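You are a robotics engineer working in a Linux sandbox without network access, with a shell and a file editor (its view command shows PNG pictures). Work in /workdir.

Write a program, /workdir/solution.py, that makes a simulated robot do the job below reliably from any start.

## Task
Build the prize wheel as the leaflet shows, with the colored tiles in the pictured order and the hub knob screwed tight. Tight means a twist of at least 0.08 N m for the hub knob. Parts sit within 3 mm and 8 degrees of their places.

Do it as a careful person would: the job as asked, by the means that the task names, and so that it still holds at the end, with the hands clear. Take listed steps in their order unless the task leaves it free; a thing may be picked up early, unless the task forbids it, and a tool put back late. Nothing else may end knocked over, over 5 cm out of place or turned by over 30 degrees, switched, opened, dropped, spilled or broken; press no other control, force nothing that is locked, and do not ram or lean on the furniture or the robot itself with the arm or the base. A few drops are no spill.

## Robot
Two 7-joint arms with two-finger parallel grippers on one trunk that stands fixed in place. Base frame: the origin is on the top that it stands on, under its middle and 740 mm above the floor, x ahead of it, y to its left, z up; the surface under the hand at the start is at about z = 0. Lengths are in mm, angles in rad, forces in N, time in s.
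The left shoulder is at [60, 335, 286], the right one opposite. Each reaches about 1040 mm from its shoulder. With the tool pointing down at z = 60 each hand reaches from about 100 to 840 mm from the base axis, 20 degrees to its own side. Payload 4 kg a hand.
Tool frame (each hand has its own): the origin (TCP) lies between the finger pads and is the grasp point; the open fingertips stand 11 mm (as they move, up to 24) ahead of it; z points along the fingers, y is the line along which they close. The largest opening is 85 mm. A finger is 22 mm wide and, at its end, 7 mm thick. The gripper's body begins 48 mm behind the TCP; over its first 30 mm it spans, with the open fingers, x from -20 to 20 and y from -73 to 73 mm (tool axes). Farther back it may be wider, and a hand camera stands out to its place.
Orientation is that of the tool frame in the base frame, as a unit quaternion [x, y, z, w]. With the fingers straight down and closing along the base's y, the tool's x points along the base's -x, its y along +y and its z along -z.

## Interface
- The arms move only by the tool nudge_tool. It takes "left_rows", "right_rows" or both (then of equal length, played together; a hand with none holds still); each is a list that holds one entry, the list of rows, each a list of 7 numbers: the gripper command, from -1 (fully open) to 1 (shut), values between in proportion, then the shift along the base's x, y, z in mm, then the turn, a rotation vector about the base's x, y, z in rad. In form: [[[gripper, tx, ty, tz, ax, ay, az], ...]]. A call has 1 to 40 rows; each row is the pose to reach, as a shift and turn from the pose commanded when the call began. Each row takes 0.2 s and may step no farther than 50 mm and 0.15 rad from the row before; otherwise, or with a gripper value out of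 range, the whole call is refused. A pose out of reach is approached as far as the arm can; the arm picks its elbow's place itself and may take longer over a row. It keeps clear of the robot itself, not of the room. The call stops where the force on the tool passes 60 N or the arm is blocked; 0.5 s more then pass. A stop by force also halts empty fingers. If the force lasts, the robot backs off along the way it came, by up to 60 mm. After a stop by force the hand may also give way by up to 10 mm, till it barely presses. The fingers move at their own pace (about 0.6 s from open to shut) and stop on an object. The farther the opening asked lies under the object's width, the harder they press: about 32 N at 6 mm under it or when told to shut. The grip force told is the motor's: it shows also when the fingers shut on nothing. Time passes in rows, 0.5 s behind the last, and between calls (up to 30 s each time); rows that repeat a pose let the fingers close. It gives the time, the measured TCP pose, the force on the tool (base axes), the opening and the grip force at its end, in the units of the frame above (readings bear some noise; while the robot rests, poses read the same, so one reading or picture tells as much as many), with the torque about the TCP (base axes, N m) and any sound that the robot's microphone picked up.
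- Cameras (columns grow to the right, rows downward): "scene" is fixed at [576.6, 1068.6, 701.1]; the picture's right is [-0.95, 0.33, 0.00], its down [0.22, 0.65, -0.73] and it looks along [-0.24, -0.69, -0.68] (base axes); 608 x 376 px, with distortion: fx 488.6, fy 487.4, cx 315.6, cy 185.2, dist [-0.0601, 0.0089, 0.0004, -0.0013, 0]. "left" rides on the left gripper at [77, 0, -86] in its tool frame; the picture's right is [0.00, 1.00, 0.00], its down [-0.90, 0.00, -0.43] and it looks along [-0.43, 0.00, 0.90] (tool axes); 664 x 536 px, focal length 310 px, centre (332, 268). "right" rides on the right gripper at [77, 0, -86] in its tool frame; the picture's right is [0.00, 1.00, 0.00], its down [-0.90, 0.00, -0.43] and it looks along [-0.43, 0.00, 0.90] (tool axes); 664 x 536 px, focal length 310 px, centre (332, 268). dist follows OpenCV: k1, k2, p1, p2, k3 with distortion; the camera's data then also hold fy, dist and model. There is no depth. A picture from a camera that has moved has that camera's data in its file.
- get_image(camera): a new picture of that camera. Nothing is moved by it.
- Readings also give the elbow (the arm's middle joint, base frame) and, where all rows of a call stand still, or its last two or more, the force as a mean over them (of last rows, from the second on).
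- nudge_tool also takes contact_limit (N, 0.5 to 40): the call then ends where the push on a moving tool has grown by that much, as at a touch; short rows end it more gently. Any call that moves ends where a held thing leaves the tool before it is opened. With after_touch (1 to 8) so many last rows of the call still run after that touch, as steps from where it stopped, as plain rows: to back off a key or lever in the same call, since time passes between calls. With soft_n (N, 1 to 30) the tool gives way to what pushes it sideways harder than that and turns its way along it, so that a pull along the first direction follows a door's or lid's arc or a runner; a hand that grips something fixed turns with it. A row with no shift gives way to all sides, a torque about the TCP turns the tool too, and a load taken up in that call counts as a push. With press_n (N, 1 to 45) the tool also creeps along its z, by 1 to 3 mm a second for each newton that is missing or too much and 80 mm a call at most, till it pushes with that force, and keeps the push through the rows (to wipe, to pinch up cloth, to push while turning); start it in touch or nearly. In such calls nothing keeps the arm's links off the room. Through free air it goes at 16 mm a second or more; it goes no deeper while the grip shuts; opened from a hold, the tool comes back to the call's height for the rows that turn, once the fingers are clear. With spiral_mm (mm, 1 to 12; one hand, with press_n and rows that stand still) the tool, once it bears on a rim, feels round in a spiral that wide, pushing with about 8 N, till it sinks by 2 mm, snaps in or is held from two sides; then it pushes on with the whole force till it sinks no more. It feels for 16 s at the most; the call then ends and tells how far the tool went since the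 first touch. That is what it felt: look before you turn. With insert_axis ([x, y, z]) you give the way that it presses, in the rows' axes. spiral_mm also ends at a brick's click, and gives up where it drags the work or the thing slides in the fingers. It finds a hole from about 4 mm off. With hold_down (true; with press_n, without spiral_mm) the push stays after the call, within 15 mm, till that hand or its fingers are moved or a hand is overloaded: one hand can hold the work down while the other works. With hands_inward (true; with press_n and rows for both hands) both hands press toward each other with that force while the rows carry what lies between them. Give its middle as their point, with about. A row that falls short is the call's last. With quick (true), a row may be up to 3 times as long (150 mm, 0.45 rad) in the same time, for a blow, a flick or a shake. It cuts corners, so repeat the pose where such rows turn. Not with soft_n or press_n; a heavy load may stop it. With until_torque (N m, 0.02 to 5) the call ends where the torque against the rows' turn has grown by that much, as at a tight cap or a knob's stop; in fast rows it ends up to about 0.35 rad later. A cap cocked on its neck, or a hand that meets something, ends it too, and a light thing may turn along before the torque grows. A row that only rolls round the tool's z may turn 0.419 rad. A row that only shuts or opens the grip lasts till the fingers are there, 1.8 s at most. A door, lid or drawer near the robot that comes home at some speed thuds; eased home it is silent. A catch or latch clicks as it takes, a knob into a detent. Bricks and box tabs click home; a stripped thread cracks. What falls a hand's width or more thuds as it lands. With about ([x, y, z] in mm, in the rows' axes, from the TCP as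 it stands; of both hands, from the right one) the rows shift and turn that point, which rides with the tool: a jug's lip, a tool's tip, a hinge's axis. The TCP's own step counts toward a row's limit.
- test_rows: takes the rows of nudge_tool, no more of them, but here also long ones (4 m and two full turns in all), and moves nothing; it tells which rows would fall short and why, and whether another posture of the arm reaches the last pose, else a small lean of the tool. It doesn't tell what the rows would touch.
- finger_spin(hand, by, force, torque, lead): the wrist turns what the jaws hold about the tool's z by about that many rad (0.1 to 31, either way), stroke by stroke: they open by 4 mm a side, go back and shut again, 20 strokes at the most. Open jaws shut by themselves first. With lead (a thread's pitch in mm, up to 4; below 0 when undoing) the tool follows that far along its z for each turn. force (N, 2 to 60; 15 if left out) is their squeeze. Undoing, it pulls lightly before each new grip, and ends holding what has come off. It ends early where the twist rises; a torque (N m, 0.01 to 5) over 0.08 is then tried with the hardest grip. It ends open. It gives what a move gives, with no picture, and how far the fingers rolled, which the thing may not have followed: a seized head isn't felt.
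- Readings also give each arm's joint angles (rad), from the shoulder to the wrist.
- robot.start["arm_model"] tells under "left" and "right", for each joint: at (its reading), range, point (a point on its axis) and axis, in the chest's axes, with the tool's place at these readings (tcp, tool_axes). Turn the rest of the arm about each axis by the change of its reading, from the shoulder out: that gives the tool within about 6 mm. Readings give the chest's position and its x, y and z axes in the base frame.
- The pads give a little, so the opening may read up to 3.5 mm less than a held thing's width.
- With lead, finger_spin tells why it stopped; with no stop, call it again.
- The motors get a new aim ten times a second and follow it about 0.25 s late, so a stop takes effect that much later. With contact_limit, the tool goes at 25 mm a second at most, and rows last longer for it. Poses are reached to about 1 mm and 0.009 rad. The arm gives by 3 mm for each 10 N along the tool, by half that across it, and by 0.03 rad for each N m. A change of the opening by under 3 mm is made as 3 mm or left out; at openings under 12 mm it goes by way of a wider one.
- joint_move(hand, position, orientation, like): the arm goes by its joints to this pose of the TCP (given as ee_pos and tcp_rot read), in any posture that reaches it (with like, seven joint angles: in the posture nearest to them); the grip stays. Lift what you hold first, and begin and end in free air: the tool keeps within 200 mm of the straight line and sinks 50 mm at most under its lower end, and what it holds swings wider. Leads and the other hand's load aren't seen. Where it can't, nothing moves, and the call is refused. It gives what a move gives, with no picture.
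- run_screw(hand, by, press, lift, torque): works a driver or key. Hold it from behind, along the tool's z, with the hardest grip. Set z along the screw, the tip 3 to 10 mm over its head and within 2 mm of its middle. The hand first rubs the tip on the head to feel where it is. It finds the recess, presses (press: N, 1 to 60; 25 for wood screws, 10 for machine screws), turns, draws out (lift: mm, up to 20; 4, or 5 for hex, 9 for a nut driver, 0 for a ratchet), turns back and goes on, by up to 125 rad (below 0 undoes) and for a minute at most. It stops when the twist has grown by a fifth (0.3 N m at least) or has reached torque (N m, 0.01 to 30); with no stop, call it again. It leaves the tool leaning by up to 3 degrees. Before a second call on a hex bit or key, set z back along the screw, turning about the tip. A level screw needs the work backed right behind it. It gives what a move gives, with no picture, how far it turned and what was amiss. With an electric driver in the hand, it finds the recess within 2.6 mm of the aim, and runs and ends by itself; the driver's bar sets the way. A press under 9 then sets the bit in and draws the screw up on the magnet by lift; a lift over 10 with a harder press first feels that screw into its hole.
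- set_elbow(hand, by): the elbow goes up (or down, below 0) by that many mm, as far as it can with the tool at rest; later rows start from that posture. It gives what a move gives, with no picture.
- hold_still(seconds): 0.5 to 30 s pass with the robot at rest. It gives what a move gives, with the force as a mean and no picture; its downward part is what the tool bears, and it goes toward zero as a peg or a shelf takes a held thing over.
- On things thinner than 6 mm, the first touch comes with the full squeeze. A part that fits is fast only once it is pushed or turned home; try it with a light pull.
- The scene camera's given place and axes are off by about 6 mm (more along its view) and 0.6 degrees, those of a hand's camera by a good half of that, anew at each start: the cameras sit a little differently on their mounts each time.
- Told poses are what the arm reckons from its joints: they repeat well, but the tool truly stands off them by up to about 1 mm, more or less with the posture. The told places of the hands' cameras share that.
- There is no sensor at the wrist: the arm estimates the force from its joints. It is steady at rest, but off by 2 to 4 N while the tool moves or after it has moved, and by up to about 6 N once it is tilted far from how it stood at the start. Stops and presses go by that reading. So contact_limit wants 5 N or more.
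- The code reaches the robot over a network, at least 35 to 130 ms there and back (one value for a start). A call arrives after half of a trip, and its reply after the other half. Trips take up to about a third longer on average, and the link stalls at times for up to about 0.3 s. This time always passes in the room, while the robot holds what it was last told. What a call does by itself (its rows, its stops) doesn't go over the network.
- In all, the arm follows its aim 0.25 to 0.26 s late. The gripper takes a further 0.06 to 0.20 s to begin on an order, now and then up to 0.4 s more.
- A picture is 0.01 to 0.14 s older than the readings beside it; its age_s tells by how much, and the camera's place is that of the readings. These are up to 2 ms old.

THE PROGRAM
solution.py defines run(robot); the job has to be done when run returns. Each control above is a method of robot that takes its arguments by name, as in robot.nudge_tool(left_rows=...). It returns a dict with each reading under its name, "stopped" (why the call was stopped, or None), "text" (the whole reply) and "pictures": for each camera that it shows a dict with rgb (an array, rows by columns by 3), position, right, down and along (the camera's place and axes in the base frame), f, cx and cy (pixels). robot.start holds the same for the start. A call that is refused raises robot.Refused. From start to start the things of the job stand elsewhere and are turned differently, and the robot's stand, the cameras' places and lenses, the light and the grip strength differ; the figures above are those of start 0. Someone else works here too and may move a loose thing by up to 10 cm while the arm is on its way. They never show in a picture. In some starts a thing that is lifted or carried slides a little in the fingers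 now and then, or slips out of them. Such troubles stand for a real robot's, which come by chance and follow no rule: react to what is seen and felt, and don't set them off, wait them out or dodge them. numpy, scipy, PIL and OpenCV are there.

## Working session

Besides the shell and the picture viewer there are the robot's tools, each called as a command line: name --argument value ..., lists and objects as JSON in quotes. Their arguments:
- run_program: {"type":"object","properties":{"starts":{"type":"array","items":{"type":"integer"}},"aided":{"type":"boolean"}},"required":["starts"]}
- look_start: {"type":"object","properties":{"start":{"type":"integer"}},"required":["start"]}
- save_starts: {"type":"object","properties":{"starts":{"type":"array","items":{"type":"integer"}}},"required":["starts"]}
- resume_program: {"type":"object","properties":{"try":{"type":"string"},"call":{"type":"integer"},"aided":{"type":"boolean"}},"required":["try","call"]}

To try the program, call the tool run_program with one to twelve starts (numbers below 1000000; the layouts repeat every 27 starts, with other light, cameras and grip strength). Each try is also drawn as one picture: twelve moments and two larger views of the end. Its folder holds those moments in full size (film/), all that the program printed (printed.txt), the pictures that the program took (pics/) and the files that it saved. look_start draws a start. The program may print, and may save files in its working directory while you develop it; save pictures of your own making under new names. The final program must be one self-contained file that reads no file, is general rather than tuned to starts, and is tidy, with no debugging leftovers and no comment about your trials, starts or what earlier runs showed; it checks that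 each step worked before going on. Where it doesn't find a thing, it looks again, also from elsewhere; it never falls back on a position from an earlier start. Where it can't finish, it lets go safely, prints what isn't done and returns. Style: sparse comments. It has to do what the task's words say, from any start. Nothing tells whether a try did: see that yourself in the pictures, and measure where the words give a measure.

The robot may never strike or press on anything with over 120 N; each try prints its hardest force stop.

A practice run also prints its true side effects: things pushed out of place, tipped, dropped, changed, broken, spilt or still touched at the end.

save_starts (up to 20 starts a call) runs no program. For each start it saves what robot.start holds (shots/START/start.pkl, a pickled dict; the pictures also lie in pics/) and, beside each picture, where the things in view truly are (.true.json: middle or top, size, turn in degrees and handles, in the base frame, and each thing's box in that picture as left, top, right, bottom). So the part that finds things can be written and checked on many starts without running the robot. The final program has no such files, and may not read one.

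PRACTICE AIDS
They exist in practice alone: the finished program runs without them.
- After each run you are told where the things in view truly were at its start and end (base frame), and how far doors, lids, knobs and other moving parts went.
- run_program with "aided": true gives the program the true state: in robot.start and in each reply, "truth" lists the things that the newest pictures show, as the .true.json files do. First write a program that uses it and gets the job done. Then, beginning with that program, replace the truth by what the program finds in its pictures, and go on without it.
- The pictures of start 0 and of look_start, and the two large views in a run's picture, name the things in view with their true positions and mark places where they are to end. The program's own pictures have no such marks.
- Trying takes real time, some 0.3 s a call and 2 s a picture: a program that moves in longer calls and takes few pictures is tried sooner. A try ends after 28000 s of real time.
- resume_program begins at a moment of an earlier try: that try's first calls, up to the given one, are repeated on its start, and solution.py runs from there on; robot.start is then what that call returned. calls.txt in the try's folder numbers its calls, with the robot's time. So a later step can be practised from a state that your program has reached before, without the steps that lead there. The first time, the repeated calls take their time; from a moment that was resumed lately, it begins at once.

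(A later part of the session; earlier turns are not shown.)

```bash
cd /workdir && tail -n 32 final_solution.py && cp final_solution.py solution.py && python3 -c "import solution; print('ok')" && grep -n -E "open\(|pickle|truth|imwrite|note\(|checkpoint" solution.py
```

```text
        for _ in range(3):
            if abs(wrap(self.foot.pose.yaw - self.wheel.pose.yaw)) > 0.05:
                self.turn_wheel()
        doubtful = [part for part in (*self.tiles, *self.pegs, self.knob, self.pointer) if part.done]
        for turn in (0, PI / 2, PI / 2):
            views = self.stereo(self.wheel.pose.p, turn) if doubtful else []
            if views and self.confirm(self.wheel, views):
                for part in doubtful:
                    self.inspect(part, views)
                doubtful = [part for part in doubtful if not part.done]
        return all(part.done for part in self.steps)

    def run(self):
        try:
            self.survey()
            for _ in range(3):
                for part in self.steps:
                    self.fit_in(part)
                if self.review():
                    break
        except Trouble as trouble:
            print(f"Stopped: {trouble}.")
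        with suppress(Trouble):
            if self.arm.load:
                self.put_aside()
            self.park(self.arm)
        missing = [part.name for part in self.steps if not part.done]
        print(f"Not in place: {', '.join(missing)}." if missing else "The prize wheel is built.")


def run(robot):
    Job(robot).run()
ok
```

run_program --starts '[184,190,193,197,198,199,200,206,207,208,212,214]'

```text
start 184: the program ran to its end; ended at 1086 s after 689 calls; force stops 0; side effects: none; picture: runs/061_start184/film.png
truly, at the start (base frame, mm): prize wheel foot middle [388.0, 298.0, 36.0], turned -147.0 degrees; ball bearing middle [427.0, 662.0, 19.0], turned -135.0 degrees; wooden wheel middle [568.0, 524.0, 16.0], turned -132.0 degrees; prize tile middle [291.0, 126.0, 7.0], turned -147.0 degrees; brass peg middle [470.0, 647.0, 27.0], turned -135.0 degrees; prize tile middle [149.0, 266.0, 7.0], turned -148.0 degrees; brass peg middle [442.0, 619.0, 27.0], turned -135.0 degrees; prize tile middle [131.0, 133.0, 7.0], turned -135.0 degrees; brass peg middle [414.0, 590.0, 27.0], turned -135.0 degrees; prize tile middle [305.0, 6.0, 7.0], turned -154.0 degrees; brass peg middle [385.0, 562.0, 27.0], turned -135.0 degrees; prize tile middle [239.0, 189.0, 7.0], turned -129.0 degrees; brass peg middle [357.0, 534.0, 27.0], turned -135.0 degrees; brass peg middle [329.0, 506.0, 27.0], turned -135.0 degrees; nylon washer middle [391.0, 627.0, 17.0], turned -135.0 degrees; pointer post middle [231.0, 440.0, 44.0], turned -135.0 degrees
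truly, at the end (base frame, mm): prize wheel foot middle [388.0, 298.0, 36.0], turned -147.0 degrees; wooden wheel middle [417.0, 317.0, 41.0], turned -146.0 degrees; prize tile middle [391.0, 263.0, 37.0], turned -27.0 degrees; brass peg middle [334.0, 358.0, 49.0], turned -169.0 degrees; prize tile middle [450.0, 267.0, 37.0], turned 33.0 degrees; brass peg middle [411.0, 409.0, 49.0], turned -176.0 degrees; prize tile middle [476.0, 321.0, 37.0], turned 94.0 degrees; brass peg middle [494.0, 368.0, 49.0], turned -176.0 degrees; prize tile middle [443.0, 370.0, 37.0], turned 155.0 degrees; prize tile middle [384.0, 366.0, 37.0], turned -146.0 degrees; brass peg middle [423.0, 224.0, 49.0], turned 138.0 degrees; prize tile middle [358.0, 313.0, 37.0], turned -87.0 degrees; brass peg middle [340.0, 266.0, 49.0], turned 153.0 degrees; nylon washer middle [417.0, 317.0, 59.0], turned -173.0 degrees; pointer post middle [311.0, 247.0, 46.0], turned -148.0 degrees; red pointer middle [326.0, 256.0, 79.0], turned -148.0 degrees
The prize wheel is built.

start 190: the program ran to its end; ended at 857 s after 725 calls; force stops 1, the hardest at 60 N; side effects: none; picture: runs/061_start190/film.png
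truly, at the start (base frame, mm): prize wheel foot middle [382.0, -292.0, 36.0], turned 135.0 degrees; ball bearing middle [739.0, -373.0, 12.0], turned 141.0 degrees; wooden wheel middle [595.0, -481.0, 16.0], turned 139.0 degrees; prize tile middle [206.0, -226.0, 7.0], turned 141.0 degrees; brass peg middle [718.0, -399.0, 27.0], turned 135.0 degrees; prize tile middle [361.0, -45.0, 7.0], turned 144.0 degrees; brass peg middle [690.0, -371.0, 27.0], turned 135.0 degrees; prize tile middle [175.0, -57.0, 7.0], turned 136.0 degrees; brass peg middle [661.0, -343.0, 27.0], turned 135.0 degrees; prize tile middle [130.0, -130.0, 7.0], turned 120.0 degrees; brass peg middle [633.0, -314.0, 27.0], turned 135.0 degrees; prize tile middle [307.0, -118.0, 7.0], turned 170.0 degrees; brass peg middle [605.0, -286.0, 27.0], turned 135.0 degrees; prize tile middle [286.0, 37.0, 7.0], turned 122.0 degrees; brass peg middle [576.0, -258.0, 27.0], turned 135.0 degrees; nylon washer middle [698.0, -320.0, 17.0], turned 135.0 degrees
truly, at the end (base frame, mm): prize wheel foot middle [383.0, -282.0, 36.0], turned 134.0 degrees; wooden wheel middle [407.0, -307.0, 41.0], turned 130.0 degrees; prize tile middle [352.0, -287.0, 36.0], turned -110.0 degrees; brass peg middle [718.0, -399.0, 27.0], turned 135.0 degrees; prize tile middle [361.0, -345.0, 36.0], turned -50.0 degrees; brass peg middle [690.0, -371.0, 27.0], turned 135.0 degrees; prize tile middle [417.0, -365.0, 36.0], turned 10.0 degrees; brass peg middle [539.0, -360.0, 4.0], turned -151.0 degrees; prize tile middle [462.0, -327.0, 37.0], turned 70.0 degrees; brass peg middle [376.0, -394.0, 49.0], turned 108.0 degrees; prize tile middle [452.0, -269.0, 37.0], turned 130.0 degrees; brass peg middle [316.0, -323.0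, 49.0], turned 123.0 degrees; prize tile middle [397.0, -249.0, 37.0], turned -170.0 degrees; brass peg middle [347.0, -236.0, 49.0], turned 145.0 degrees; nylon washer middle [698.0, -320.0, 17.0], turned 135.0 degrees; pointer post middle [511.0, -160.0, 44.0], turned 135.0 degrees
Stopped: the peg is not to be seen.
Not in place: peg, peg, peg, washer, knob, post, pointer.

start 193: the program ran to its end; ended at 1185 s after 711 calls; force stops 0; side effects: none; picture: runs/061_start193/film.png
truly, at the start (base frame, mm): prize wheel foot middle [371.0, 322.0, 36.0], turned -118.0 degrees; ball bearing middle [444.0, 683.0, 12.0], turned -132.0 degrees; wooden wheel middle [576.0, 515.0, 16.0], turned -143.0 degrees; prize tile middle [287.0, 134.0, 7.0], turned -127.0 degrees; brass peg middle [470.0, 647.0, 27.0], turned -135.0 degrees; prize tile middle [133.0, 274.0, 7.0], turned -144.0 degrees; brass peg middle [442.0, 619.0, 27.0], turned -135.0 degrees; prize tile middle [104.0, 104.0, 7.0], turned -139.0 degrees; brass peg middle [414.0, 590.0, 27.0], turned -135.0 degrees; prize tile middle [201.0, 27.0, 7.0], turned -141.0 degrees; brass peg middle [385.0, 562.0, 27.0], turned -135.0 degrees; prize tile middle [206.0, 220.0, 7.0], turned -121.0 degrees; brass peg middle [357.0, 534.0, 27.0], turned -135.0 degrees; prize tile middle [54.0, 182.0, 7.0], turned -119.0 degrees; brass peg middle [329.0, 506.0, 27.0], turned -135.0 degrees; nylon washer middle [400.0, 616.0, 20.0], turned 175.0 degrees
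truly, at the end (base frame, mm): prize wheel foot middle [371.0, 322.0, 36.0], turned -118.0 degrees; wooden wheel middle [388.0, 352.0, 41.0], turned -115.0 degrees; prize tile middle [392.0, 293.0, 37.0], turned 4.0 degrees; brass peg middle [295.0, 345.0, 49.0], turned -145.0 degrees; prize tile middle [441.0, 327.0, 37.0], turned 64.0 degrees; brass peg middle [335.0, 428.0, 49.0], turned -145.0 degrees; prize tile middle [436.0, 386.0, 37.0], turned 125.0 degrees; brass peg middle [427.0, 436.0, 49.0], turned -146.0 degrees; prize tile middle [383.0, 411.0, 37.0], turned -175.0 degrees; brass peg middle [480.0, 360.0, 49.0], turned 170.0 degrees; prize tile middle [334.0, 377.0, 37.0], turned -115.0 degrees; brass peg middle [440.0, 276.0, 49.0], turned 155.0 degrees; prize tile middle [339.0, 318.0, 37.0], turned -56.0 degrees; brass peg middle [348.0, 269.0, 49.0], turned -177.0 degrees; nylon washer middle [387.0, 352.0, 59.0], turned 176.0 degrees; pointer post middle [328.0, 241.0, 46.0], turned 152.0 degrees
The prize wheel is built.

start 197: the program ran to its end; ended at 1127 s after 694 calls; force stops 0; side effects: none; picture: runs/061_start197/film.png
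truly, at the start (base frame, mm): prize wheel foot middle [373.0, 328.0, 36.0], turned -120.0 degrees; ball bearing middle [436.0, 681.0, 12.0], turned -138.0 degrees; wooden wheel middle [592.0, 508.0, 16.0], turned -124.0 degrees; prize tile middle [290.0, 147.0, 7.0], turned -133.0 degrees; brass peg middle [470.0, 647.0, 27.0], turned -135.0 degrees; prize tile middle [158.0, 260.0, 7.0], turned -126.0 degrees; brass peg middle [442.0, 619.0, 27.0], turned -135.0 degrees; prize tile middle [122.0, 122.0, 7.0], turned -142.0 degrees; brass peg middle [414.0, 590.0, 27.0], turned -135.0 degrees; prize tile middle [186.0, 62.0, 7.0], turned -138.0 degrees; brass peg middle [385.0, 562.0, 27.0], turned -135.0 degrees; prize tile middle [197.0, 191.0, 7.0], turned -140.0 degrees; brass peg middle [357.0, 534.0, 27.0], turned -135.0 degrees; brass peg middle [329.0, 506.0, 27.0], turned -135.0 degrees; nylon washer middle [391.0, 627.0, 17.0], turned -135.0 degrees; pointer post middle [231.0, 440.0, 44.0], turned -135.0 degrees
truly, at the end (base frame, mm): prize wheel foot middle [374.0, 328.0, 36.0], turned -120.0 degrees; wooden wheel middle [392.0, 357.0, 41.0], turned -120.0 degrees; prize tile middle [391.0, 298.0, 37.0], turned -1.0 degrees; brass peg middle [299.0, 358.0, 49.0], turned 179.0 degrees; prize tile middle [442.0, 328.0, 37.0], turned 60.0 degrees; brass peg middle [346.0, 438.0, 49.0], turned -150.0 degrees; prize tile middle [443.0, 387.0, 36.0], turned 119.0 degrees; brass peg middle [439.0, 437.0, 49.0], turned -149.0 degrees; prize tile middle [392.0, 416.0, 36.0], turned -180.0 degrees; brass peg middle [484.0, 357.0, 49.0], turned 180.0 degrees; prize tile middle [341.0, 387.0, 37.0], turned -120.0 degrees; brass peg middle [438.0, 277.0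, 49.0], turned 179.0 degrees; prize tile middle [340.0, 328.0, 37.0], turned -61.0 degrees; brass peg middle [345.0, 278.0, 49.0], turned 178.0 degrees; nylon washer middle [392.0, 357.0, 59.0], turned -173.0 degrees; pointer post middle [328.0, 248.0, 46.0], turned 149.0 degrees
The prize wheel is built.

start 198: the program ran to its end; ended at 917 s after 581 calls; force stops 0; side effects: none; picture: runs/061_start198/film.png
truly, at the start (base frame, mm): prize wheel foot middle [394.0, -295.0, 36.0], turned 151.0 degrees; ball bearing middle [733.0, -355.0, 19.0], turned 135.0 degrees; wooden wheel middle [564.0, -483.0, 16.0], turned 135.0 degrees; prize tile middle [199.0, -217.0, 7.0], turned 137.0 degrees; brass peg middle [718.0, -399.0, 27.0], turned 135.0 degrees; prize tile middle [339.0, -78.0, 7.0], turned 136.0 degrees; brass peg middle [690.0, -371.0, 27.0], turned 135.0 degrees; prize tile middle [217.0, -65.0, 7.0], turned 134.0 degrees; brass peg middle [661.0, -343.0, 27.0], turned 135.0 degrees; prize tile middle [90.0, -121.0, 7.0], turned 170.0 degrees; brass peg middle [633.0, -314.0, 27.0], turned 135.0 degrees; prize tile middle [288.0, -136.0, 7.0], turned 138.0 degrees; prize tile middle [296.0, 53.0, 7.0], turned 103.0 degrees; brass peg middle [576.0, -258.0, 27.0], turned 135.0 degrees; nylon washer middle [698.0, -320.0, 17.0], turned 135.0 degrees; pointer post middle [511.0, -160.0, 44.0], turned 135.0 degrees
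truly, at the end (base frame, mm): prize wheel foot middle [394.0, -295.0, 36.0], turned 151.0 degrees; wooden wheel middle [425.0, -312.0, 41.0], turned 152.0 degrees; prize tile middle [366.0, -314.0, 37.0], turned -88.0 degrees; prize tile middle [397.0, -364.0, 37.0], turned -28.0 degrees; brass peg middle [503.0, -262.0, 49.0], turned 152.0 degrees; prize tile middle [456.0, -362.0, 37.0], turned 32.0 degrees; brass peg middle [507.0, -355.0, 49.0], turned 121.0 degrees; prize tile middle [483.0, -309.0, 37.0], turned 92.0 degrees; brass peg middle [428.0, -404.0, 49.0], turned 122.0 degrees; prize tile middle [452.0, -260.0, 37.0], turned 153.0 degrees; brass peg middle [347.0, -361.0, 49.0], turned 122.0 degrees; prize tile middle [393.0, -262.0, 37.0], turned -147.0 degrees; brass peg middle [343.0, -269.0, 49.0], turned 152.0 degrees; nylon washer middle [425.0, -311.0, 59.0], turned 130.0 degrees; pointer post middle [314.0, -250.0, 46.0], turned 150.0 degrees; red pointer middle [329.0, -259.0, 79.0], turned 150.0 degrees
The prize wheel is built.

start 199: the program ran to its end; ended at 949 s after 595 calls; force stops 0; side effects: none; picture: runs/061_start199/film.png
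truly, at the start (base frame, mm): prize wheel foot middle [383.0, -290.0, 36.0], turned 136.0 degrees; ball bearing middle [740.0, -374.0, 12.0], turned 123.0 degrees; wooden wheel middle [537.0, -470.0, 16.0], turned 140.0 degrees; prize tile middle [165.0, -267.0, 7.0], turned 153.0 degrees; brass peg middle [718.0, -400.0, 27.0], turned 135.0 degrees; prize tile middle [338.0, -86.0, 7.0], turned 136.0 degrees; brass peg middle [689.0, -371.0, 27.0], turned 135.0 degrees; prize tile middle [198.0, -62.0, 7.0], turned 127.0 degrees; brass peg middle [661.0, -343.0, 27.0], turned 135.0 degrees; prize tile middle [99.0, -117.0, 7.0], turned 132.0 degrees; brass peg middle [633.0, -315.0, 27.0], turned 135.0 degrees; prize tile middle [271.0, -144.0, 7.0], turned 154.0 degrees; brass peg middle [605.0, -286.0, 27.0], turned 135.0 degrees; prize tile middle [284.0, 26.0, 7.0], turned 109.0 degrees; brass peg middle [576.0, -258.0, 27.0], turned 135.0 degrees; nylon washer middle [698.0, -320.0, 17.0], turned 135.0 degrees
truly, at the end (base frame, mm): prize wheel foot middle [383.0, -290.0, 36.0], turned 136.0 degrees; ball bearing middle [408.0, -314.0, 22.0], turned 130.0 degrees; wooden wheel middle [408.0, -314.0, 41.0], turned 136.0 degrees; prize tile middle [351.0, -300.0, 37.0], turned -104.0 degrees; brass peg middle [431.0, -224.0, 49.0], turned 166.0 degrees; prize tile middle [367.0, -357.0, 37.0], turned -44.0 degrees; brass peg middle [497.0, -289.0, 49.0], turned 136.0 degrees; prize tile middle [425.0, -371.0, 37.0], turned 16.0 degrees; brass peg middle [475.0, -379.0, 49.0], turned 136.0 degrees; prize tile middle [465.0, -328.0, 37.0], turned 75.0 degrees; brass peg middle [386.0, -404.0, 49.0], turned 105.0 degrees; prize tile middle [449.0, -272.0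, 37.0], turned 136.0 degrees; brass peg middle [319.0, -340.0, 49.0], turned 135.0 degrees; prize tile middle [392.0, -258.0, 37.0], turned -164.0 degrees; brass peg middle [342.0, -250.0, 49.0], turned 136.0 degrees; nylon washer middle [408.0, -314.0, 59.0], turned 136.0 degrees
The prize wheel is built.

start 200: the program ran to its end; ended at 1591 s after 1018 calls; force stops 0; side effects: none; picture: runs/061_start200/film.png
truly, at the start (base frame, mm): prize wheel foot middle [370.0, 350.0, 36.0], turned -135.0 degrees; ball bearing middle [437.0, 675.0, 15.0], turned -111.0 degrees; wooden wheel middle [588.0, 472.0, 16.0], turned -133.0 degrees; prize tile middle [355.0, 126.0, 7.0], turned -119.0 degrees; brass peg middle [470.0, 647.0, 27.0], turned -135.0 degrees; prize tile middle [128.0, 277.0, 7.0], turned -133.0 degrees; brass peg middle [442.0, 619.0, 27.0], turned -135.0 degrees; prize tile middle [143.0, 134.0, 7.0], turned -151.0 degrees; brass peg middle [414.0, 590.0, 27.0], turned -135.0 degrees; prize tile middle [229.0, 57.0, 7.0], turned -116.0 degrees; brass peg middle [385.0, 562.0, 27.0], turned -135.0 degrees; prize tile middle [237.0, 233.0, 7.0], turned -162.0 degrees; brass peg middle [357.0, 534.0, 27.0], turned -135.0 degrees; brass peg middle [329.0, 506.0, 27.0], turned -135.0 degrees; nylon washer middle [393.0, 628.0, 17.0], turned -139.0 degrees; pointer post middle [231.0, 440.0, 44.0], turned -135.0 degrees
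truly, at the end (base frame, mm): prize wheel foot middle [402.0, 262.0, 36.0], turned -135.0 degrees; wooden wheel middle [427.0, 287.0, 41.0], turned -162.0 degrees; prize tile middle [485.0, 274.0, 37.0], turned 78.0 degrees; brass peg middle [407.0, 197.0, 49.0], turned 145.0 degrees; prize tile middle [467.0, 331.0, 36.0], turned 138.0 degrees; brass peg middle [339.0, 259.0, 49.0], turned 175.0 degrees; prize tile middle [409.0, 344.0, 36.0], turned -162.0 degrees; brass peg middle [360.0, 350.0, 49.0], turned 160.0 degrees; prize tile middle [368.0, 301.0, 36.0], turned -102.0 degrees; brass peg middle [446.0, 377.0, 49.0], turned 180.0 degrees; prize tile middle [387.0, 243.0, 37.0], turned -42.0 degrees; brass peg middle [515.0, 315.0, 49.0], turned 175.0 degrees; prize tile middle [445.0, 230.0, 37.0], turned 17.0 degrees; brass peg middle [495.0, 225.0, 49.0], turned 130.0 degrees; nylon washer middle [427.0, 287.0, 59.0], turned 161.0 degrees; pointer post middle [665.0, 390.0, 7.0], turned -105.0 degrees
Stopped: the foot is not to be seen.
Not in place: post, pointer.

start 206: the program ran to its end; ended at 1226 s after 732 calls; force stops 0; side effects: none; picture: runs/061_start206/film.png
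truly, at the start (base frame, mm): prize wheel foot middle [375.0, 345.0, 36.0], turned -131.0 degrees; ball bearing middle [426.0, 661.0, 19.0], turned -134.0 degrees; wooden wheel middle [556.0, 505.0, 16.0], turned -129.0 degrees; prize tile middle [286.0, 141.0, 7.0], turned -133.0 degrees; brass peg middle [470.0, 647.0, 27.0], turned -135.0 degrees; prize tile middle [178.0, 272.0, 7.0], turned -137.0 degrees; brass peg middle [442.0, 619.0, 27.0], turned -135.0 degrees; prize tile middle [114.0, 103.0, 7.0], turned -117.0 degrees; brass peg middle [414.0, 590.0, 27.0], turned -135.0 degrees; prize tile middle [206.0, 39.0, 7.0], turned -134.0 degrees; brass peg middle [385.0, 562.0, 27.0], turned -135.0 degrees; prize tile middle [220.0, 189.0, 7.0], turned -142.0 degrees; brass peg middle [357.0, 534.0, 27.0], turned -135.0 degrees; prize tile middle [86.0, 217.0, 7.0], turned -108.0 degrees; brass peg middle [329.0, 506.0, 27.0], turned -135.0 degrees; nylon washer middle [393.0, 629.0, 17.0], turned -133.0 degrees
truly, at the end (base frame, mm): prize wheel foot middle [375.0, 345.0, 36.0], turned -131.0 degrees; wooden wheel middle [398.0, 371.0, 41.0], turned -130.0 degrees; prize tile middle [388.0, 313.0, 37.0], turned -10.0 degrees; brass peg middle [307.0, 387.0, 49.0], turned -160.0 degrees; prize tile middle [443.0, 332.0, 37.0], turned 50.0 degrees; brass peg middle [367.0, 458.0, 49.0], turned -159.0 degrees; prize tile middle [454.0, 391.0, 37.0], turned 110.0 degrees; brass peg middle [458.0, 442.0, 49.0], turned -159.0 degrees; prize tile middle [408.0, 429.0, 37.0], turned 170.0 degrees; prize tile middle [353.0, 409.0, 37.0], turned -130.0 degrees; brass peg middle [430.0, 284.0, 49.0], turned -161.0 degrees; prize tile middle [343.0, 351.0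, 37.0], turned -70.0 degrees; brass peg middle [339.0, 300.0, 49.0], turned -161.0 degrees; nylon washer middle [398.0, 372.0, 59.0], turned -158.0 degrees; pointer post middle [315.0, 276.0, 46.0], turned 139.0 degrees; red pointer middle [326.0, 289.0, 79.0], turned -131.0 degrees
The prize wheel is built.

start 207: the program ran to its end; ended at 1122 s after 650 calls; force stops 0; side effects: none; picture: runs/061_start207/film.png
truly, at the start (base frame, mm): prize wheel foot middle [376.0, 334.0, 36.0], turned -135.0 degrees; ball bearing middle [434.0, 675.0, 15.0], turned -138.0 degrees; wooden wheel middle [602.0, 504.0, 16.0], turned -132.0 degrees; prize tile middle [290.0, 150.0, 7.0], turned -150.0 degrees; brass peg middle [470.0, 647.0, 27.0], turned -135.0 degrees; prize tile middle [141.0, 269.0, 7.0], turned -138.0 degrees; brass peg middle [442.0, 619.0, 27.0], turned -135.0 degrees; prize tile middle [149.0, 127.0, 7.0], turned -128.0 degrees; brass peg middle [414.0, 590.0, 27.0], turned -135.0 degrees; prize tile middle [209.0, 73.0, 7.0], turned -134.0 degrees; brass peg middle [385.0, 562.0, 27.0], turned -135.0 degrees; prize tile middle [221.0, 239.0, 7.0], turned -136.0 degrees; brass peg middle [357.0, 534.0, 27.0], turned -135.0 degrees; prize tile middle [85.0, 166.0, 7.0], turned -132.0 degrees; brass peg middle [329.0, 506.0, 27.0], turned -135.0 degrees; nylon washer middle [391.0, 627.0, 17.0], turned -135.0 degrees
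truly, at the end (base frame, mm): prize wheel foot middle [376.0, 334.0, 36.0], turned -135.0 degrees; wooden wheel middle [401.0, 359.0, 41.0], turned -132.0 degrees; prize tile middle [388.0, 301.0, 37.0], turned -13.0 degrees; brass peg middle [311.0, 379.0, 49.0], turned -162.0 degrees; prize tile middle [444.0, 319.0, 37.0], turned 47.0 degrees; brass peg middle [373.0, 447.0, 49.0], turned -162.0 degrees; prize tile middle [457.0, 377.0, 37.0], turned 108.0 degrees; brass peg middle [463.0, 427.0, 49.0], turned -162.0 degrees; prize tile middle [414.0, 417.0, 37.0], turned 168.0 degrees; brass peg middle [491.0, 339.0, 49.0], turned -163.0 degrees; prize tile middle [358.0, 398.0, 37.0], turned -132.0 degrees; brass peg middle [429.0, 271.0, 49.0], turned -164.0 degrees; prize tile middle [345.0, 341.0, 37.0], turned -73.0 degrees; brass peg middle [338.0, 291.0, 49.0], turned 166.0 degrees; nylon washer middle [401.0, 359.0, 59.0], turned -159.0 degrees; pointer post middle [312.0, 269.0, 46.0], turned -134.0 degrees
The prize wheel is built.

start 208: the program ran to its end; ended at 1108 s after 658 calls; force stops 1, the hardest at 60 N; side effects: none; picture: runs/061_start208/film.png
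truly, at the start (base frame, mm): prize wheel foot middle [371.0, -314.0, 36.0], turned 138.0 degrees; ball bearing middle [733.0, -355.0, 19.0], turned 135.0 degrees; wooden wheel middle [592.0, -505.0, 16.0], turned 129.0 degrees; prize tile middle [168.0, -246.0, 7.0], turned 132.0 degrees; brass peg middle [718.0, -399.0, 27.0], turned 135.0 degrees; prize tile middle [338.0, -67.0, 7.0], turned 133.0 degrees; brass peg middle [690.0, -371.0, 27.0], turned 135.0 degrees; prize tile middle [181.0, -64.0, 7.0], turned 131.0 degrees; brass peg middle [661.0, -343.0, 27.0], turned 135.0 degrees; prize tile middle [101.0, -114.0, 7.0], turned 148.0 degrees; brass peg middle [633.0, -314.0, 27.0], turned 135.0 degrees; prize tile middle [267.0, -128.0, 7.0], turned 123.0 degrees; brass peg middle [605.0, -286.0, 27.0], turned 135.0 degrees; prize tile middle [346.0, 77.0, 7.0], turned 113.0 degrees; brass peg middle [576.0, -258.0, 27.0], turned 135.0 degrees; nylon washer middle [698.0, -320.0, 17.0], turned 135.0 degrees
truly, at the end (base frame, mm): prize wheel foot middle [371.0, -315.0, 36.0], turned 137.0 degrees; wooden wheel middle [397.0, -339.0, 41.0], turned 137.0 degrees; prize tile middle [339.0, -326.0, 37.0], turned -103.0 degrees; brass peg middle [417.0, -249.0, 49.0], turned 137.0 degrees; prize tile middle [357.0, -382.0, 37.0], turned -43.0 degrees; brass peg middle [485.0, -311.0, 49.0], turned 137.0 degrees; prize tile middle [414.0, -395.0, 36.0], turned 17.0 degrees; brass peg middle [465.0, -402.0, 49.0], turned 106.0 degrees; prize tile middle [454.0, -351.0, 37.0], turned 77.0 degrees; brass peg middle [376.0, -429.0, 49.0], turned 106.0 degrees; prize tile middle [437.0, -296.0, 37.0], turned 137.0 degrees; brass peg middle [308.0, -366.0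, 49.0], turned 107.0 degrees; prize tile middle [379.0, -283.0, 37.0], turned -163.0 degrees; brass peg middle [329.0, -276.0, 49.0], turned 138.0 degrees; nylon washer middle [396.0, -339.0, 59.0], turned 107.0 degrees; pointer post middle [304.0, -253.0, 46.0], turned 137.0 degrees
The prize wheel is built.

start 212: the program ran to its end; ended at 964 s after 595 calls; force stops 0; side effects: none; picture: runs/061_start212/film.png
truly, at the start (base frame, mm): prize wheel foot middle [396.0, -302.0, 36.0], turned 138.0 degrees; ball bearing middle [733.0, -355.0, 19.0], turned 135.0 degrees; wooden wheel middle [582.0, -496.0, 16.0], turned 140.0 degrees; prize tile middle [204.0, -228.0, 7.0], turned 137.0 degrees; brass peg middle [718.0, -399.0, 27.0], turned 135.0 degrees; prize tile middle [369.0, -40.0, 7.0], turned 135.0 degrees; brass peg middle [690.0, -371.0, 27.0], turned 135.0 degrees; prize tile middle [177.0, -42.0, 7.0], turned 132.0 degrees; brass peg middle [661.0, -343.0, 27.0], turned 135.0 degrees; prize tile middle [114.0, -94.0, 7.0], turned 149.0 degrees; brass peg middle [633.0, -314.0, 27.0], turned 135.0 degrees; prize tile middle [231.0, -138.0, 7.0], turned 108.0 degrees; brass peg middle [605.0, -286.0, 27.0], turned 135.0 degrees; prize tile middle [263.0, 4.0, 7.0], turned 173.0 degrees; brass peg middle [576.0, -258.0, 27.0], turned 135.0 degrees; nylon washer middle [698.0, -320.0, 17.0], turned 135.0 degrees
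truly, at the end (base frame, mm): prize wheel foot middle [395.0, -302.0, 36.0], turned 138.0 degrees; ball bearing middle [422.0, -325.0, 22.0], turned 136.0 degrees; wooden wheel middle [421.0, -325.0, 41.0], turned 138.0 degrees; prize tile middle [364.0, -313.0, 37.0], turned -102.0 degrees; brass peg middle [441.0, -234.0, 49.0], turned 169.0 degrees; prize tile middle [382.0, -369.0, 37.0], turned -43.0 degrees; brass peg middle [510.0, -296.0, 49.0], turned 138.0 degrees; prize tile middle [440.0, -380.0, 37.0], turned 18.0 degrees; brass peg middle [491.0, -387.0, 49.0], turned 137.0 degrees; prize tile middle [480.0, -338.0, 37.0], turned 78.0 degrees; brass peg middle [402.0, -415.0, 49.0], turned 136.0 degrees; prize tile middle [461.0, -280.0, 37.0], turned 138.0 degrees; brass peg middle [334.0, -353.0, 49.0], turned 137.0 degrees; prize tile middle [403.0, -268.0, 37.0], turned -162.0 degrees; brass peg middle [353.0, -263.0, 49.0], turned 138.0 degrees; nylon washer middle [422.0, -324.0, 59.0], turned 137.0 degrees
The prize wheel is built.

start 214: the program ran to its end; ended at 1113 s after 687 calls; force stops 0; side effects: none; picture: runs/061_start214/film.png
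truly, at the start (base frame, mm): prize wheel foot middle [388.0, 304.0, 36.0], turned -155.0 degrees; ball bearing middle [426.0, 664.0, 19.0], turned -129.0 degrees; wooden wheel middle [576.0, 493.0, 16.0], turned -134.0 degrees; prize tile middle [277.0, 133.0, 7.0], turned -134.0 degrees; brass peg middle [470.0, 647.0, 27.0], turned -135.0 degrees; prize tile middle [159.0, 265.0, 7.0], turned -141.0 degrees; brass peg middle [442.0, 619.0, 27.0], turned -135.0 degrees; prize tile middle [132.0, 124.0, 7.0], turned -136.0 degrees; brass peg middle [414.0, 590.0, 27.0], turned -135.0 degrees; prize tile middle [257.0, -7.0, 7.0], turned -109.0 degrees; brass peg middle [385.0, 562.0, 27.0], turned -135.0 degrees; prize tile middle [198.0, 198.0, 7.0], turned -141.0 degrees; brass peg middle [357.0, 534.0, 27.0], turned -135.0 degrees; prize tile middle [30.0, 194.0, 7.0], turned -118.0 degrees; brass peg middle [329.0, 506.0, 27.0], turned -135.0 degrees; nylon washer middle [391.0, 627.0, 17.0], turned -135.0 degrees
truly, at the end (base frame, mm): prize wheel foot middle [389.0, 303.0, 36.0], turned -155.0 degrees; wooden wheel middle [420.0, 318.0, 41.0], turned -155.0 degrees; prize tile middle [387.0, 269.0, 37.0], turned -35.0 degrees; brass peg middle [344.0, 370.0, 49.0], turned -155.0 degrees; prize tile middle [445.0, 264.0, 37.0], turned 25.0 degrees; brass peg middle [428.0, 410.0, 49.0], turned -154.0 degrees; prize tile middle [479.0, 313.0, 36.0], turned 85.0 degrees; brass peg middle [504.0, 357.0, 49.0], turned 176.0 degrees; prize tile middle [454.0, 366.0, 36.0], turned 145.0 degrees; brass peg middle [496.0, 265.0, 49.0], turned 175.0 degrees; prize tile middle [395.0, 371.0, 37.0], turned -155.0 degrees; brass peg middle [413.0, 225.0, 49.0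], turned 174.0 degrees; prize tile middle [361.0, 322.0, 37.0], turned -95.0 degrees; brass peg middle [336.0, 278.0, 49.0], turned 174.0 degrees; nylon washer middle [420.0, 318.0, 59.0], turned 169.0 degrees; pointer post middle [305.0, 265.0, 46.0], turned -155.0 degrees
The prize wheel is built.
```

View /workdir/runs/061_start190/film.png

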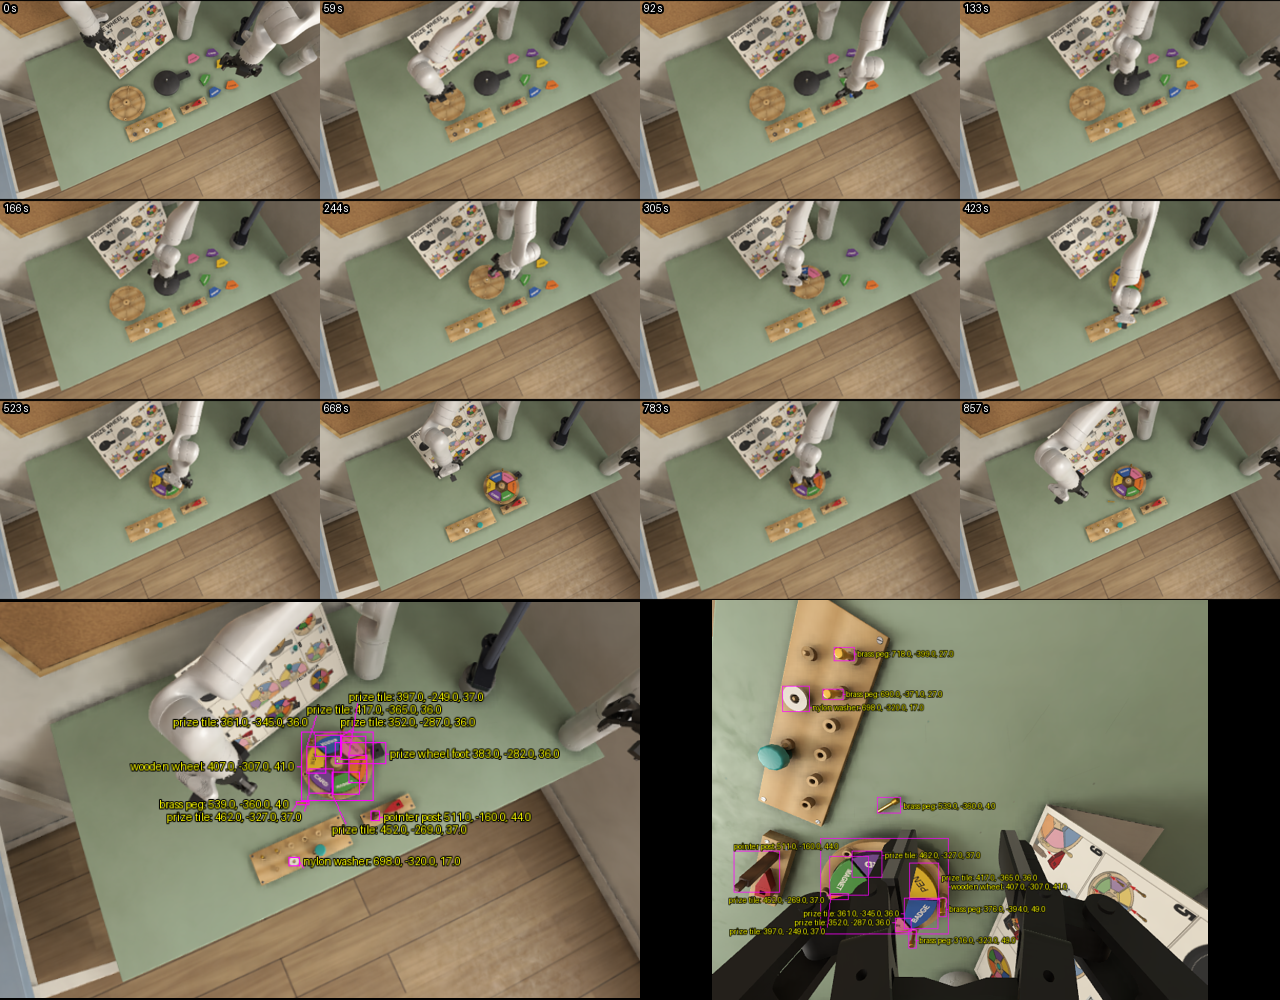

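View /workdir/runs/061_start200/film.png

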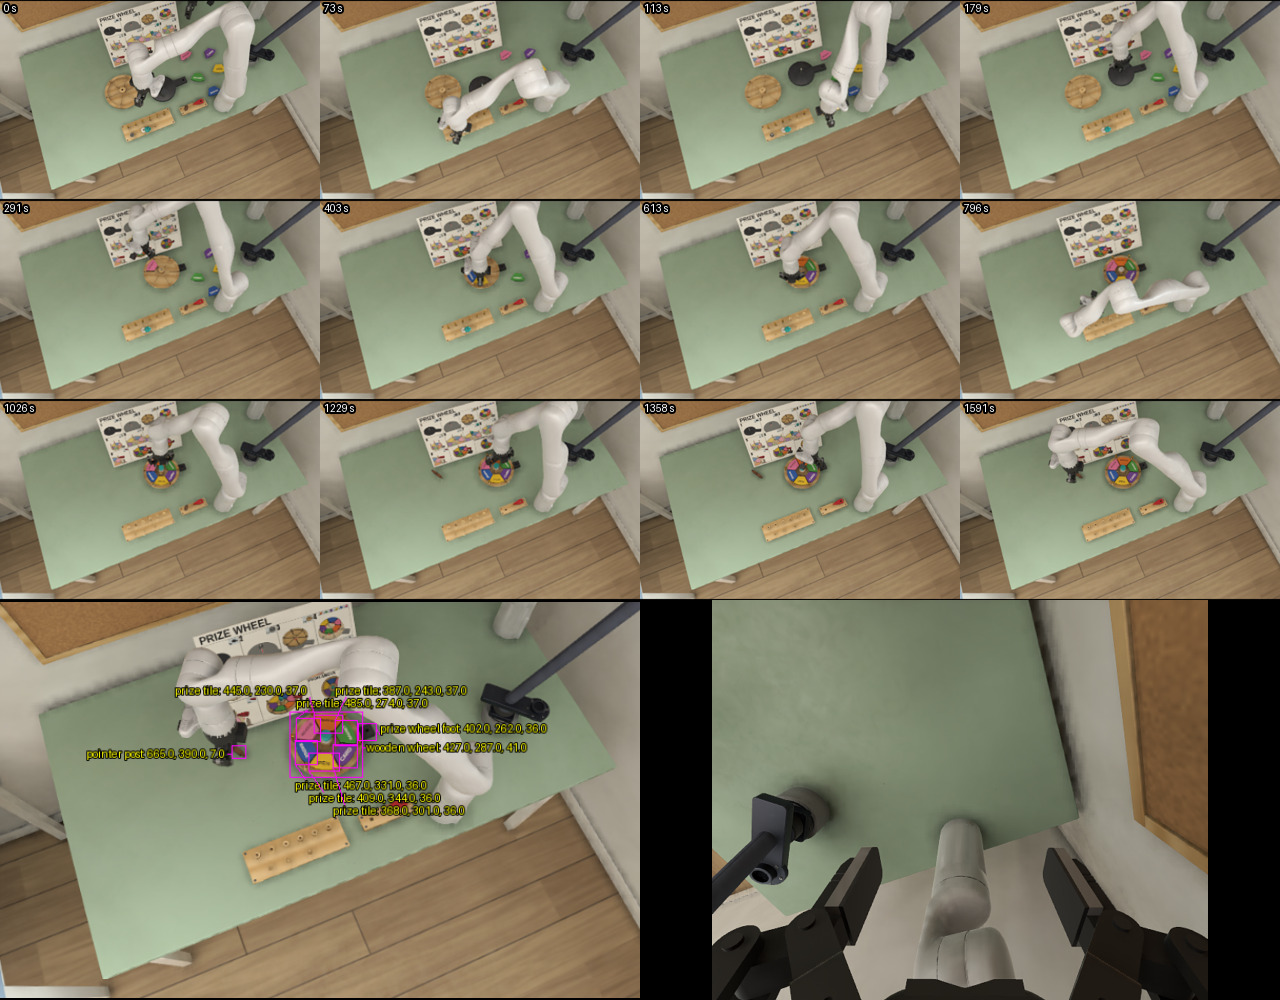

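```bash
cd /workdir; ls runs/061_start190 runs/061_start190/pics | head -30; head -c 1500 runs/061_start190/calls.txt; echo; grep -n -i -E "stop|force" runs/061_start190/calls.txt | head -20; cat dev/dbg.py; cat mk.sh lg.sh st.sh; cat off.py | head -80
```

```text
runs/061_start190:
calls.txt
film
film.png
pics
printed.txt
solution.py

runs/061_start190/pics:
000_left.json
000_left.png
000_right.json
000_right.png
000_scene.json
000_scene.png
007_right.json
007_right.png
009_right.json
009_right.png
012_right.json
012_right.png
013_scene.json
013_scene.png
018_right.json
018_right.png
020_right.json
020_right.png
025_right.json
025_right.png
027_right.json
1 9.6 s nudge_tool
2 18.3 s nudge_tool
3 23.4 s nudge_tool
4 23.5 s get_image
5 27.6 s nudge_tool
6 27.7 s get_image
7 31.7 s nudge_tool
8 31.9 s get_image
9 48.2 s get_image
10 59.0 s test_rows
11 59.1 s test_rows
12 61.0 s nudge_tool
13 61.1 s get_image
14 62.8 s nudge_tool
15 62.9 s get_image
16 70.6 s test_rows
17 70.7 s test_rows
18 72.3 s nudge_tool
19 72.4 s get_image
20 74.1 s nudge_tool
21 74.2 s get_image
22 75.9 s test_rows
23 76.0 s test_rows
24 78.6 s nudge_tool
25 78.8 s get_image
26 80.6 s nudge_tool
27 80.8 s get_image
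28 85.1 s test_rows
29 85.2 s test_rows
30 87.6 s nudge_tool
31 87.7 s get_image
32 89.3 s nudge_tool
33 89.4 s get_image
34 91.9 s test_rows
35 92.0 s test_rows
36 93.9 s nudge_tool
37 94.0 s get_image
38 95.6 s nudge_tool
39 95.7 s get_image
40 96.7 s test_rows
41 96.8 s test_rows
42 98.8 s nudge_tool
43 98.9 s get_image
44 100.6 s nudge_tool
45 100.7 s get_image
46 103.1 s test_rows
47 103.2 s test_rows
48 105.1 s nudge_tool
49 105.2 s get_image
50 106.9 s nudge_tool
51 107.0 s get_image
52 108.5 s test_rows
53 108.7 s test_rows
54 111.3 s nudge_tool
55 111.4 s get_image
56 113.0 s nudge_tool
57 113.1 s get_image
58 115.8 s test_rows
59 118.4 s nudge_tool
60 118.5 s get_image
61 119.9 s nudge_tool
62 120.0 s get_image
63 122.4 s nudge_tool
64 123.8 s nudge_tool
65 123.9 s get_image
66 125.4 s nudge_tool
67 125.5 s test_rows
68 129.7 s nudge_tool
69 129.8 s get_image
70 131.6 s nudge_tool
71 131.7 s get_image
72 133.4 s nudge_tool
73 136.6 s n

# ---- development aids
import pickle as _pk
np.set_printoptions(precision=2, suppress=True, linewidth=170)
_N, _K, _T = [0], {}, {'time': 0, 'truth': {}}
def P(p):
    if p is None: return 'None'
    return f'{p.p} yaw {np.degrees(p.yaw):.1f} tilt {np.degrees(p.tilt):.1f}' + (f' sup {p.support:.2f}/{getattr(p, "count", 0)}' if hasattr(p, 'support') else '') + (f' iou {p.overlap:.2f}' if hasattr(p, 'overlap') else '')
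def note(*a):
    with open('log.txt', 'a') as f:
        print(f'[{_T["time"]:.0f} v{_N[0]}]', *(x.name if isinstance(x, (Part, Arm)) else P(x) if isinstance(x, Pose) else f'{x:.2f}' if isinstance(x, float) else x for x in a), file=f)
_look = Arm.look
def _look2(self):
    v = _look(self)
    _N[0] += 1
    _K[self.name] = _K.get(self.name, 0) + 1
    c = self.camera
    _pk.dump(dict(png=cv2.imencode('.png', v.rgb[:, :, ::-1])[1], k=_K[self.name], f=v.f, tool=(v.tool.p, v.tool.R), gap=v.gap, mount=(c.mount.p, c.mount.R), name=self.name, table=(c.table, c.table_share),
                  held=self.load and (self.load.name, self.held.p, self.held.R), truth=self.reading.get('truth'),
                  things=[(t.name, t.pose.p, t.pose.R) for t in _T['job'].things if t.pose]), open(f'v{_N[0]:03d}.pkl', 'wb'))
    return v
Arm.look = _look2
_call = Arm.call
def _call2(self, control, **o):
    r = _call(self, control, **o)
    _T['time'] = self.reading['time']
    extra = [l for l in r.split('\n') if not l.startswith(('time', 'left_', 'right_', 'chest', 'left joints', 'right joints', 'stops so far'))]
    o = {k: v for k, v in o.items() if not k.endswith('rows') and k != 'insert_axis'}
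    if extra and not (o.get('contact_limit') and len(extra) == 1 and 'as much as was asked' in extra[0]):
        note('   ', self, control, o, 'F', self.read('ft_force'), 'gap', self.gap, extra)
    q = self.joints

    return r
Arm.call = _call2
_init = Job.__init__
def _init2(self, robot):
    _T['job'] = self
    _init(self, robot)
Job.__init__ = _init2
_rec = Bench.recognise
def _rec2(self, part, views):
    r = _rec(self, part, views)
    note('recognise', part, r, part.pose)
    return r
Job.recognise = _rec2
_tinit = Trouble.__init__
def _tinit2(self, *a):
    _tinit(self, *a); note('TROUBLE', *a)
Trouble.__init__ = _tinit2
class _Count:
    def __init__(self, robot): self.r, self.n, self.start = robot, 0, robot.start; self.Refused = robot.Refused
    def __getattr__(self, k):
        f = getattr(self.r, k)
        def g(**a):
            self.n += 1
            return f(**a)
        return g
_SKIP = object()
def _enc(job, x):
    if isinstance(x, Pose): return ('@P', x.p, x.R)
    if isinstance(x, Part): return ('@T', job.things.index(x))
    if isinstance(x, Arm): return ('@A', x.name)
    if isinstance(x, (list, set, tuple)):
        r = [_enc(job, y) for y in x]
        return _SKIP if any(y is _SKIP for y in r) else ('@L', type(x).__name__, r)
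    if x is None or isinstance(x, (int, float, str, bool, np.ndarray, np.generic)): return x
    return _SKIP
def _dec(job, arms, x):
    if isinstance(x, tuple):
        if x[0] == '@P': return Pose(x[1], x[2])
        if x[0] == '@T': return job.things[x[1]]
        if x[0] == '@A': return arms[x[1]]
        return {'list': list, 'set': set, 'tuple': tuple}[x[1]](_dec(job, arms, y) for y in x[2])
    return x
_STATIC = {'things', 'steps', 'grips', 'rests', 'colours', 'tiles', 'pegs', 'overviews', 'entry', 'push', 'drop', 'level', 'seat', 'base', 'name', 'slender', 'flips', 'tilts', 'stands', 'pushes'}
def _objs(job):
    arms = sorted(job.arms, key=lambda a: a.name)
    return [job, *job.things, *arms, *(a.camera for a in arms), job.scene_camera]
def checkpoint(job, part):
    state = [{k: e for k, v in vars(o).items() if k not in _STATIC and (e := _enc(job, v)) is not _SKIP} for o in _objs(job)]
    _pk.dump((job.robot.n, state), open(f'ck{job.robot.n}.pkl', 'wb'))
    note('CHECKPOINT', job.robot.n, part)
def _find_ck(robot):
    import glob
    cands = [l.split() for l in open('/workdir/resume.txt') if l.strip()]
    def dist(f):
        st = _pk.load(open(f, 'rb'))[1]
        arms = [s for s in st if 'aim' in s]
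        return sum(norm(s['aim'][1] - np.array(robot.start[h + '_ee_pos'])) for s, h in zip(arms, ('left', 'right')))
    return min((c[0] for c in cands), key=dist)
def run(robot):
    r = _Count(robot)
    job = Job(r)
    if robot.start['time'] > 1:
        r.n, state = _pk.load(open(_find_ck(robot), 'rb'))
        arms = {a.name: a for a in job.arms}
        for o, s in zip(_objs(job), state):
            for k, v in s.items():
                if k not in _STATIC: setattr(o, k, _dec(job, arms, v))
    if 'tweak' in globals(): tweak(job)
    job.run()
_reaches = Arm.reaches
def _reaches2(self, goal, height=CRUISE):
    r = _reaches(self, goal, height)
    if not r:
        try: t = self.robot.r.test_rows(**self.rows(self.route(goal, height)))['text']; self.robot.n += 1
        except Exception as e: t = repr(e)
        note('    unreachable', goal, self.joints, self.kin.solve(goal), t[:400])
    return r
Arm.reaches = _reaches2
#!/bin/bash
cd /workdir/dev; cat a_head.py b_shape.py c_parts.py d_view.py e_arm.py f_find.py g_job.py "$@" > ../solution.py; python3 -m py_compile ../solution.py
#!/bin/bash
# lg.sh run [from-pattern] : compact log
f=$(ls -d /workdir/runs/$1* | head -1)/log.txt
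sed -n "/${2:-.}/,\$p" $f | grep -v "confirm\| held \|inspect.*tile\|finger_spin" | cut -c1-150
#!/bin/bash
# st.sh run : troubles and key events
f=$(ls -d /workdir/runs/$1* | head -1)/log.txt
grep -v "confirm\| held \|inspect.*tile\|inspect peg\|unreachable\|pose is out of reach\|press \|CHECKP" $f | sed 's/{.*}//' | cut -c1-${2:-130}
import sys,glob,pickle,types
sys.path.insert(0,'/workdir')
import os
for _f in ['a_head','b_shape','c_parts','d_view','e_arm','f_find','g_job']:
    if os.path.exists(f'/workdir/dev/{_f}.py'): exec(compile(open(f'/workdir/dev/{_f}.py').read(),_f,'exec'))
from grid import *
np.set_printoptions(precision=2, suppress=True, linewidth=170)
def P(p):
    if p is None: return 'None'
    return f'{p.p} yaw {np.degrees(p.yaw):.1f} tilt {np.degrees(p.tilt):.1f}' + (f' sup {p.support:.2f}/{p.count}' if hasattr(p, 'support') else '') + (f' iou {p.overlap:.2f}' if hasattr(p,'overlap') else '')
def RD(run): return sorted(glob.glob(f'/workdir/runs/{run}*'))[0]
def LV(run,n):
    d=pickle.load(open(f'{RD(run)}/v{n:03d}.pkl','rb'))
    cam=Camera(Pose(*d['mount']))
    if d.get('table') is not None: cam.table,cam.table_share=d['table']
    rgb=cv2.imdecode(d['png'],1)[:,:,::-1].copy() if 'png' in d else cv2.imread(sorted(glob.glob(f'{RD(run)}/pics/*_{d["name"]}.png'))[d['k']])[:,:,::-1].copy()
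    v=View(dict(rgb=rgb,f=d['f'],cx=332,cy=268),cam,Pose(*d['tool']),d['gap']); v.d=d; v.n=n
    return v
def SV(s):
    st=pickle.load(open(f'/workdir/shots/{s}/start.pkl','rb')); out=[]
    for c in ('scene','left','right'):
        p=st['pictures'][c]
        v=View(p,Camera(Pose()),told_camera(p)) if c=='scene' else View(p,Camera(TOLD_MOUNT),told_camera(p)*TOLD_MOUNT.inv(),st[c+'_finger_gap'])
        v.n=f'{s}{c}'; out.append(v)
    return out
PAL=np.array([(150,190,150),(110,160,205),(30,50,100),(20,20,20),(255,255,255),(200,130,255),(0,0,220),(0,120,255),(0,240,240),(0,150,0),(180,180,0),(90,90,0),(230,60,0),(160,0,130),(100,170,255)],np.uint8)
def lab(v,s=0.5):
    im=PAL[v.labels]; im[v.unhidden==0]//=3
    im=cv2.resize(im,None,fx=s,fy=s,interpolation=cv2.INTER_NEAREST); cv2.putText(im,str(getattr(v,'n','')),(3,14),0,0.5,(255,0,255),1); return im
def over(v,items=(),box=None,s=1.0,gain=1.25,others=()):
    box=box or (0,0,664,536); box=[int(max(b,0)) for b in box]
    im=v.rgb[box[1]:box[3],box[0]:box[2],::-1]
    im=cv2.resize(im,None,fx=s,fy=s,interpolation=cv2.INTER_CUBIC if s>=1 else cv2.INTER_AREA); im=(255*(im/255.)**(1/gain)).astype(np.uint8)
    for sh,po in items:
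        X=po(sh.edges(po.inv()(v.cam.p))[0]); X=X[v.sees(X,others)]
        for q in (v.project(X)-box[:2]+.5)*s-.5: cv2.circle(im,(int(q[0]*16),int(q[1]*16)),10,(255,0,255),-1,cv2.LINE_AA,4)
    cv2.putText(im,str(getattr(v,'n','')),(3,14),0,0.5,(255,255,0),1)
    return im
def around(v,p,r):
    u=v.project(np.array(p,float)); return (u[0]-r,u[1]-r,u[0]+r,u[1]+r)
def note(*a): pass
```

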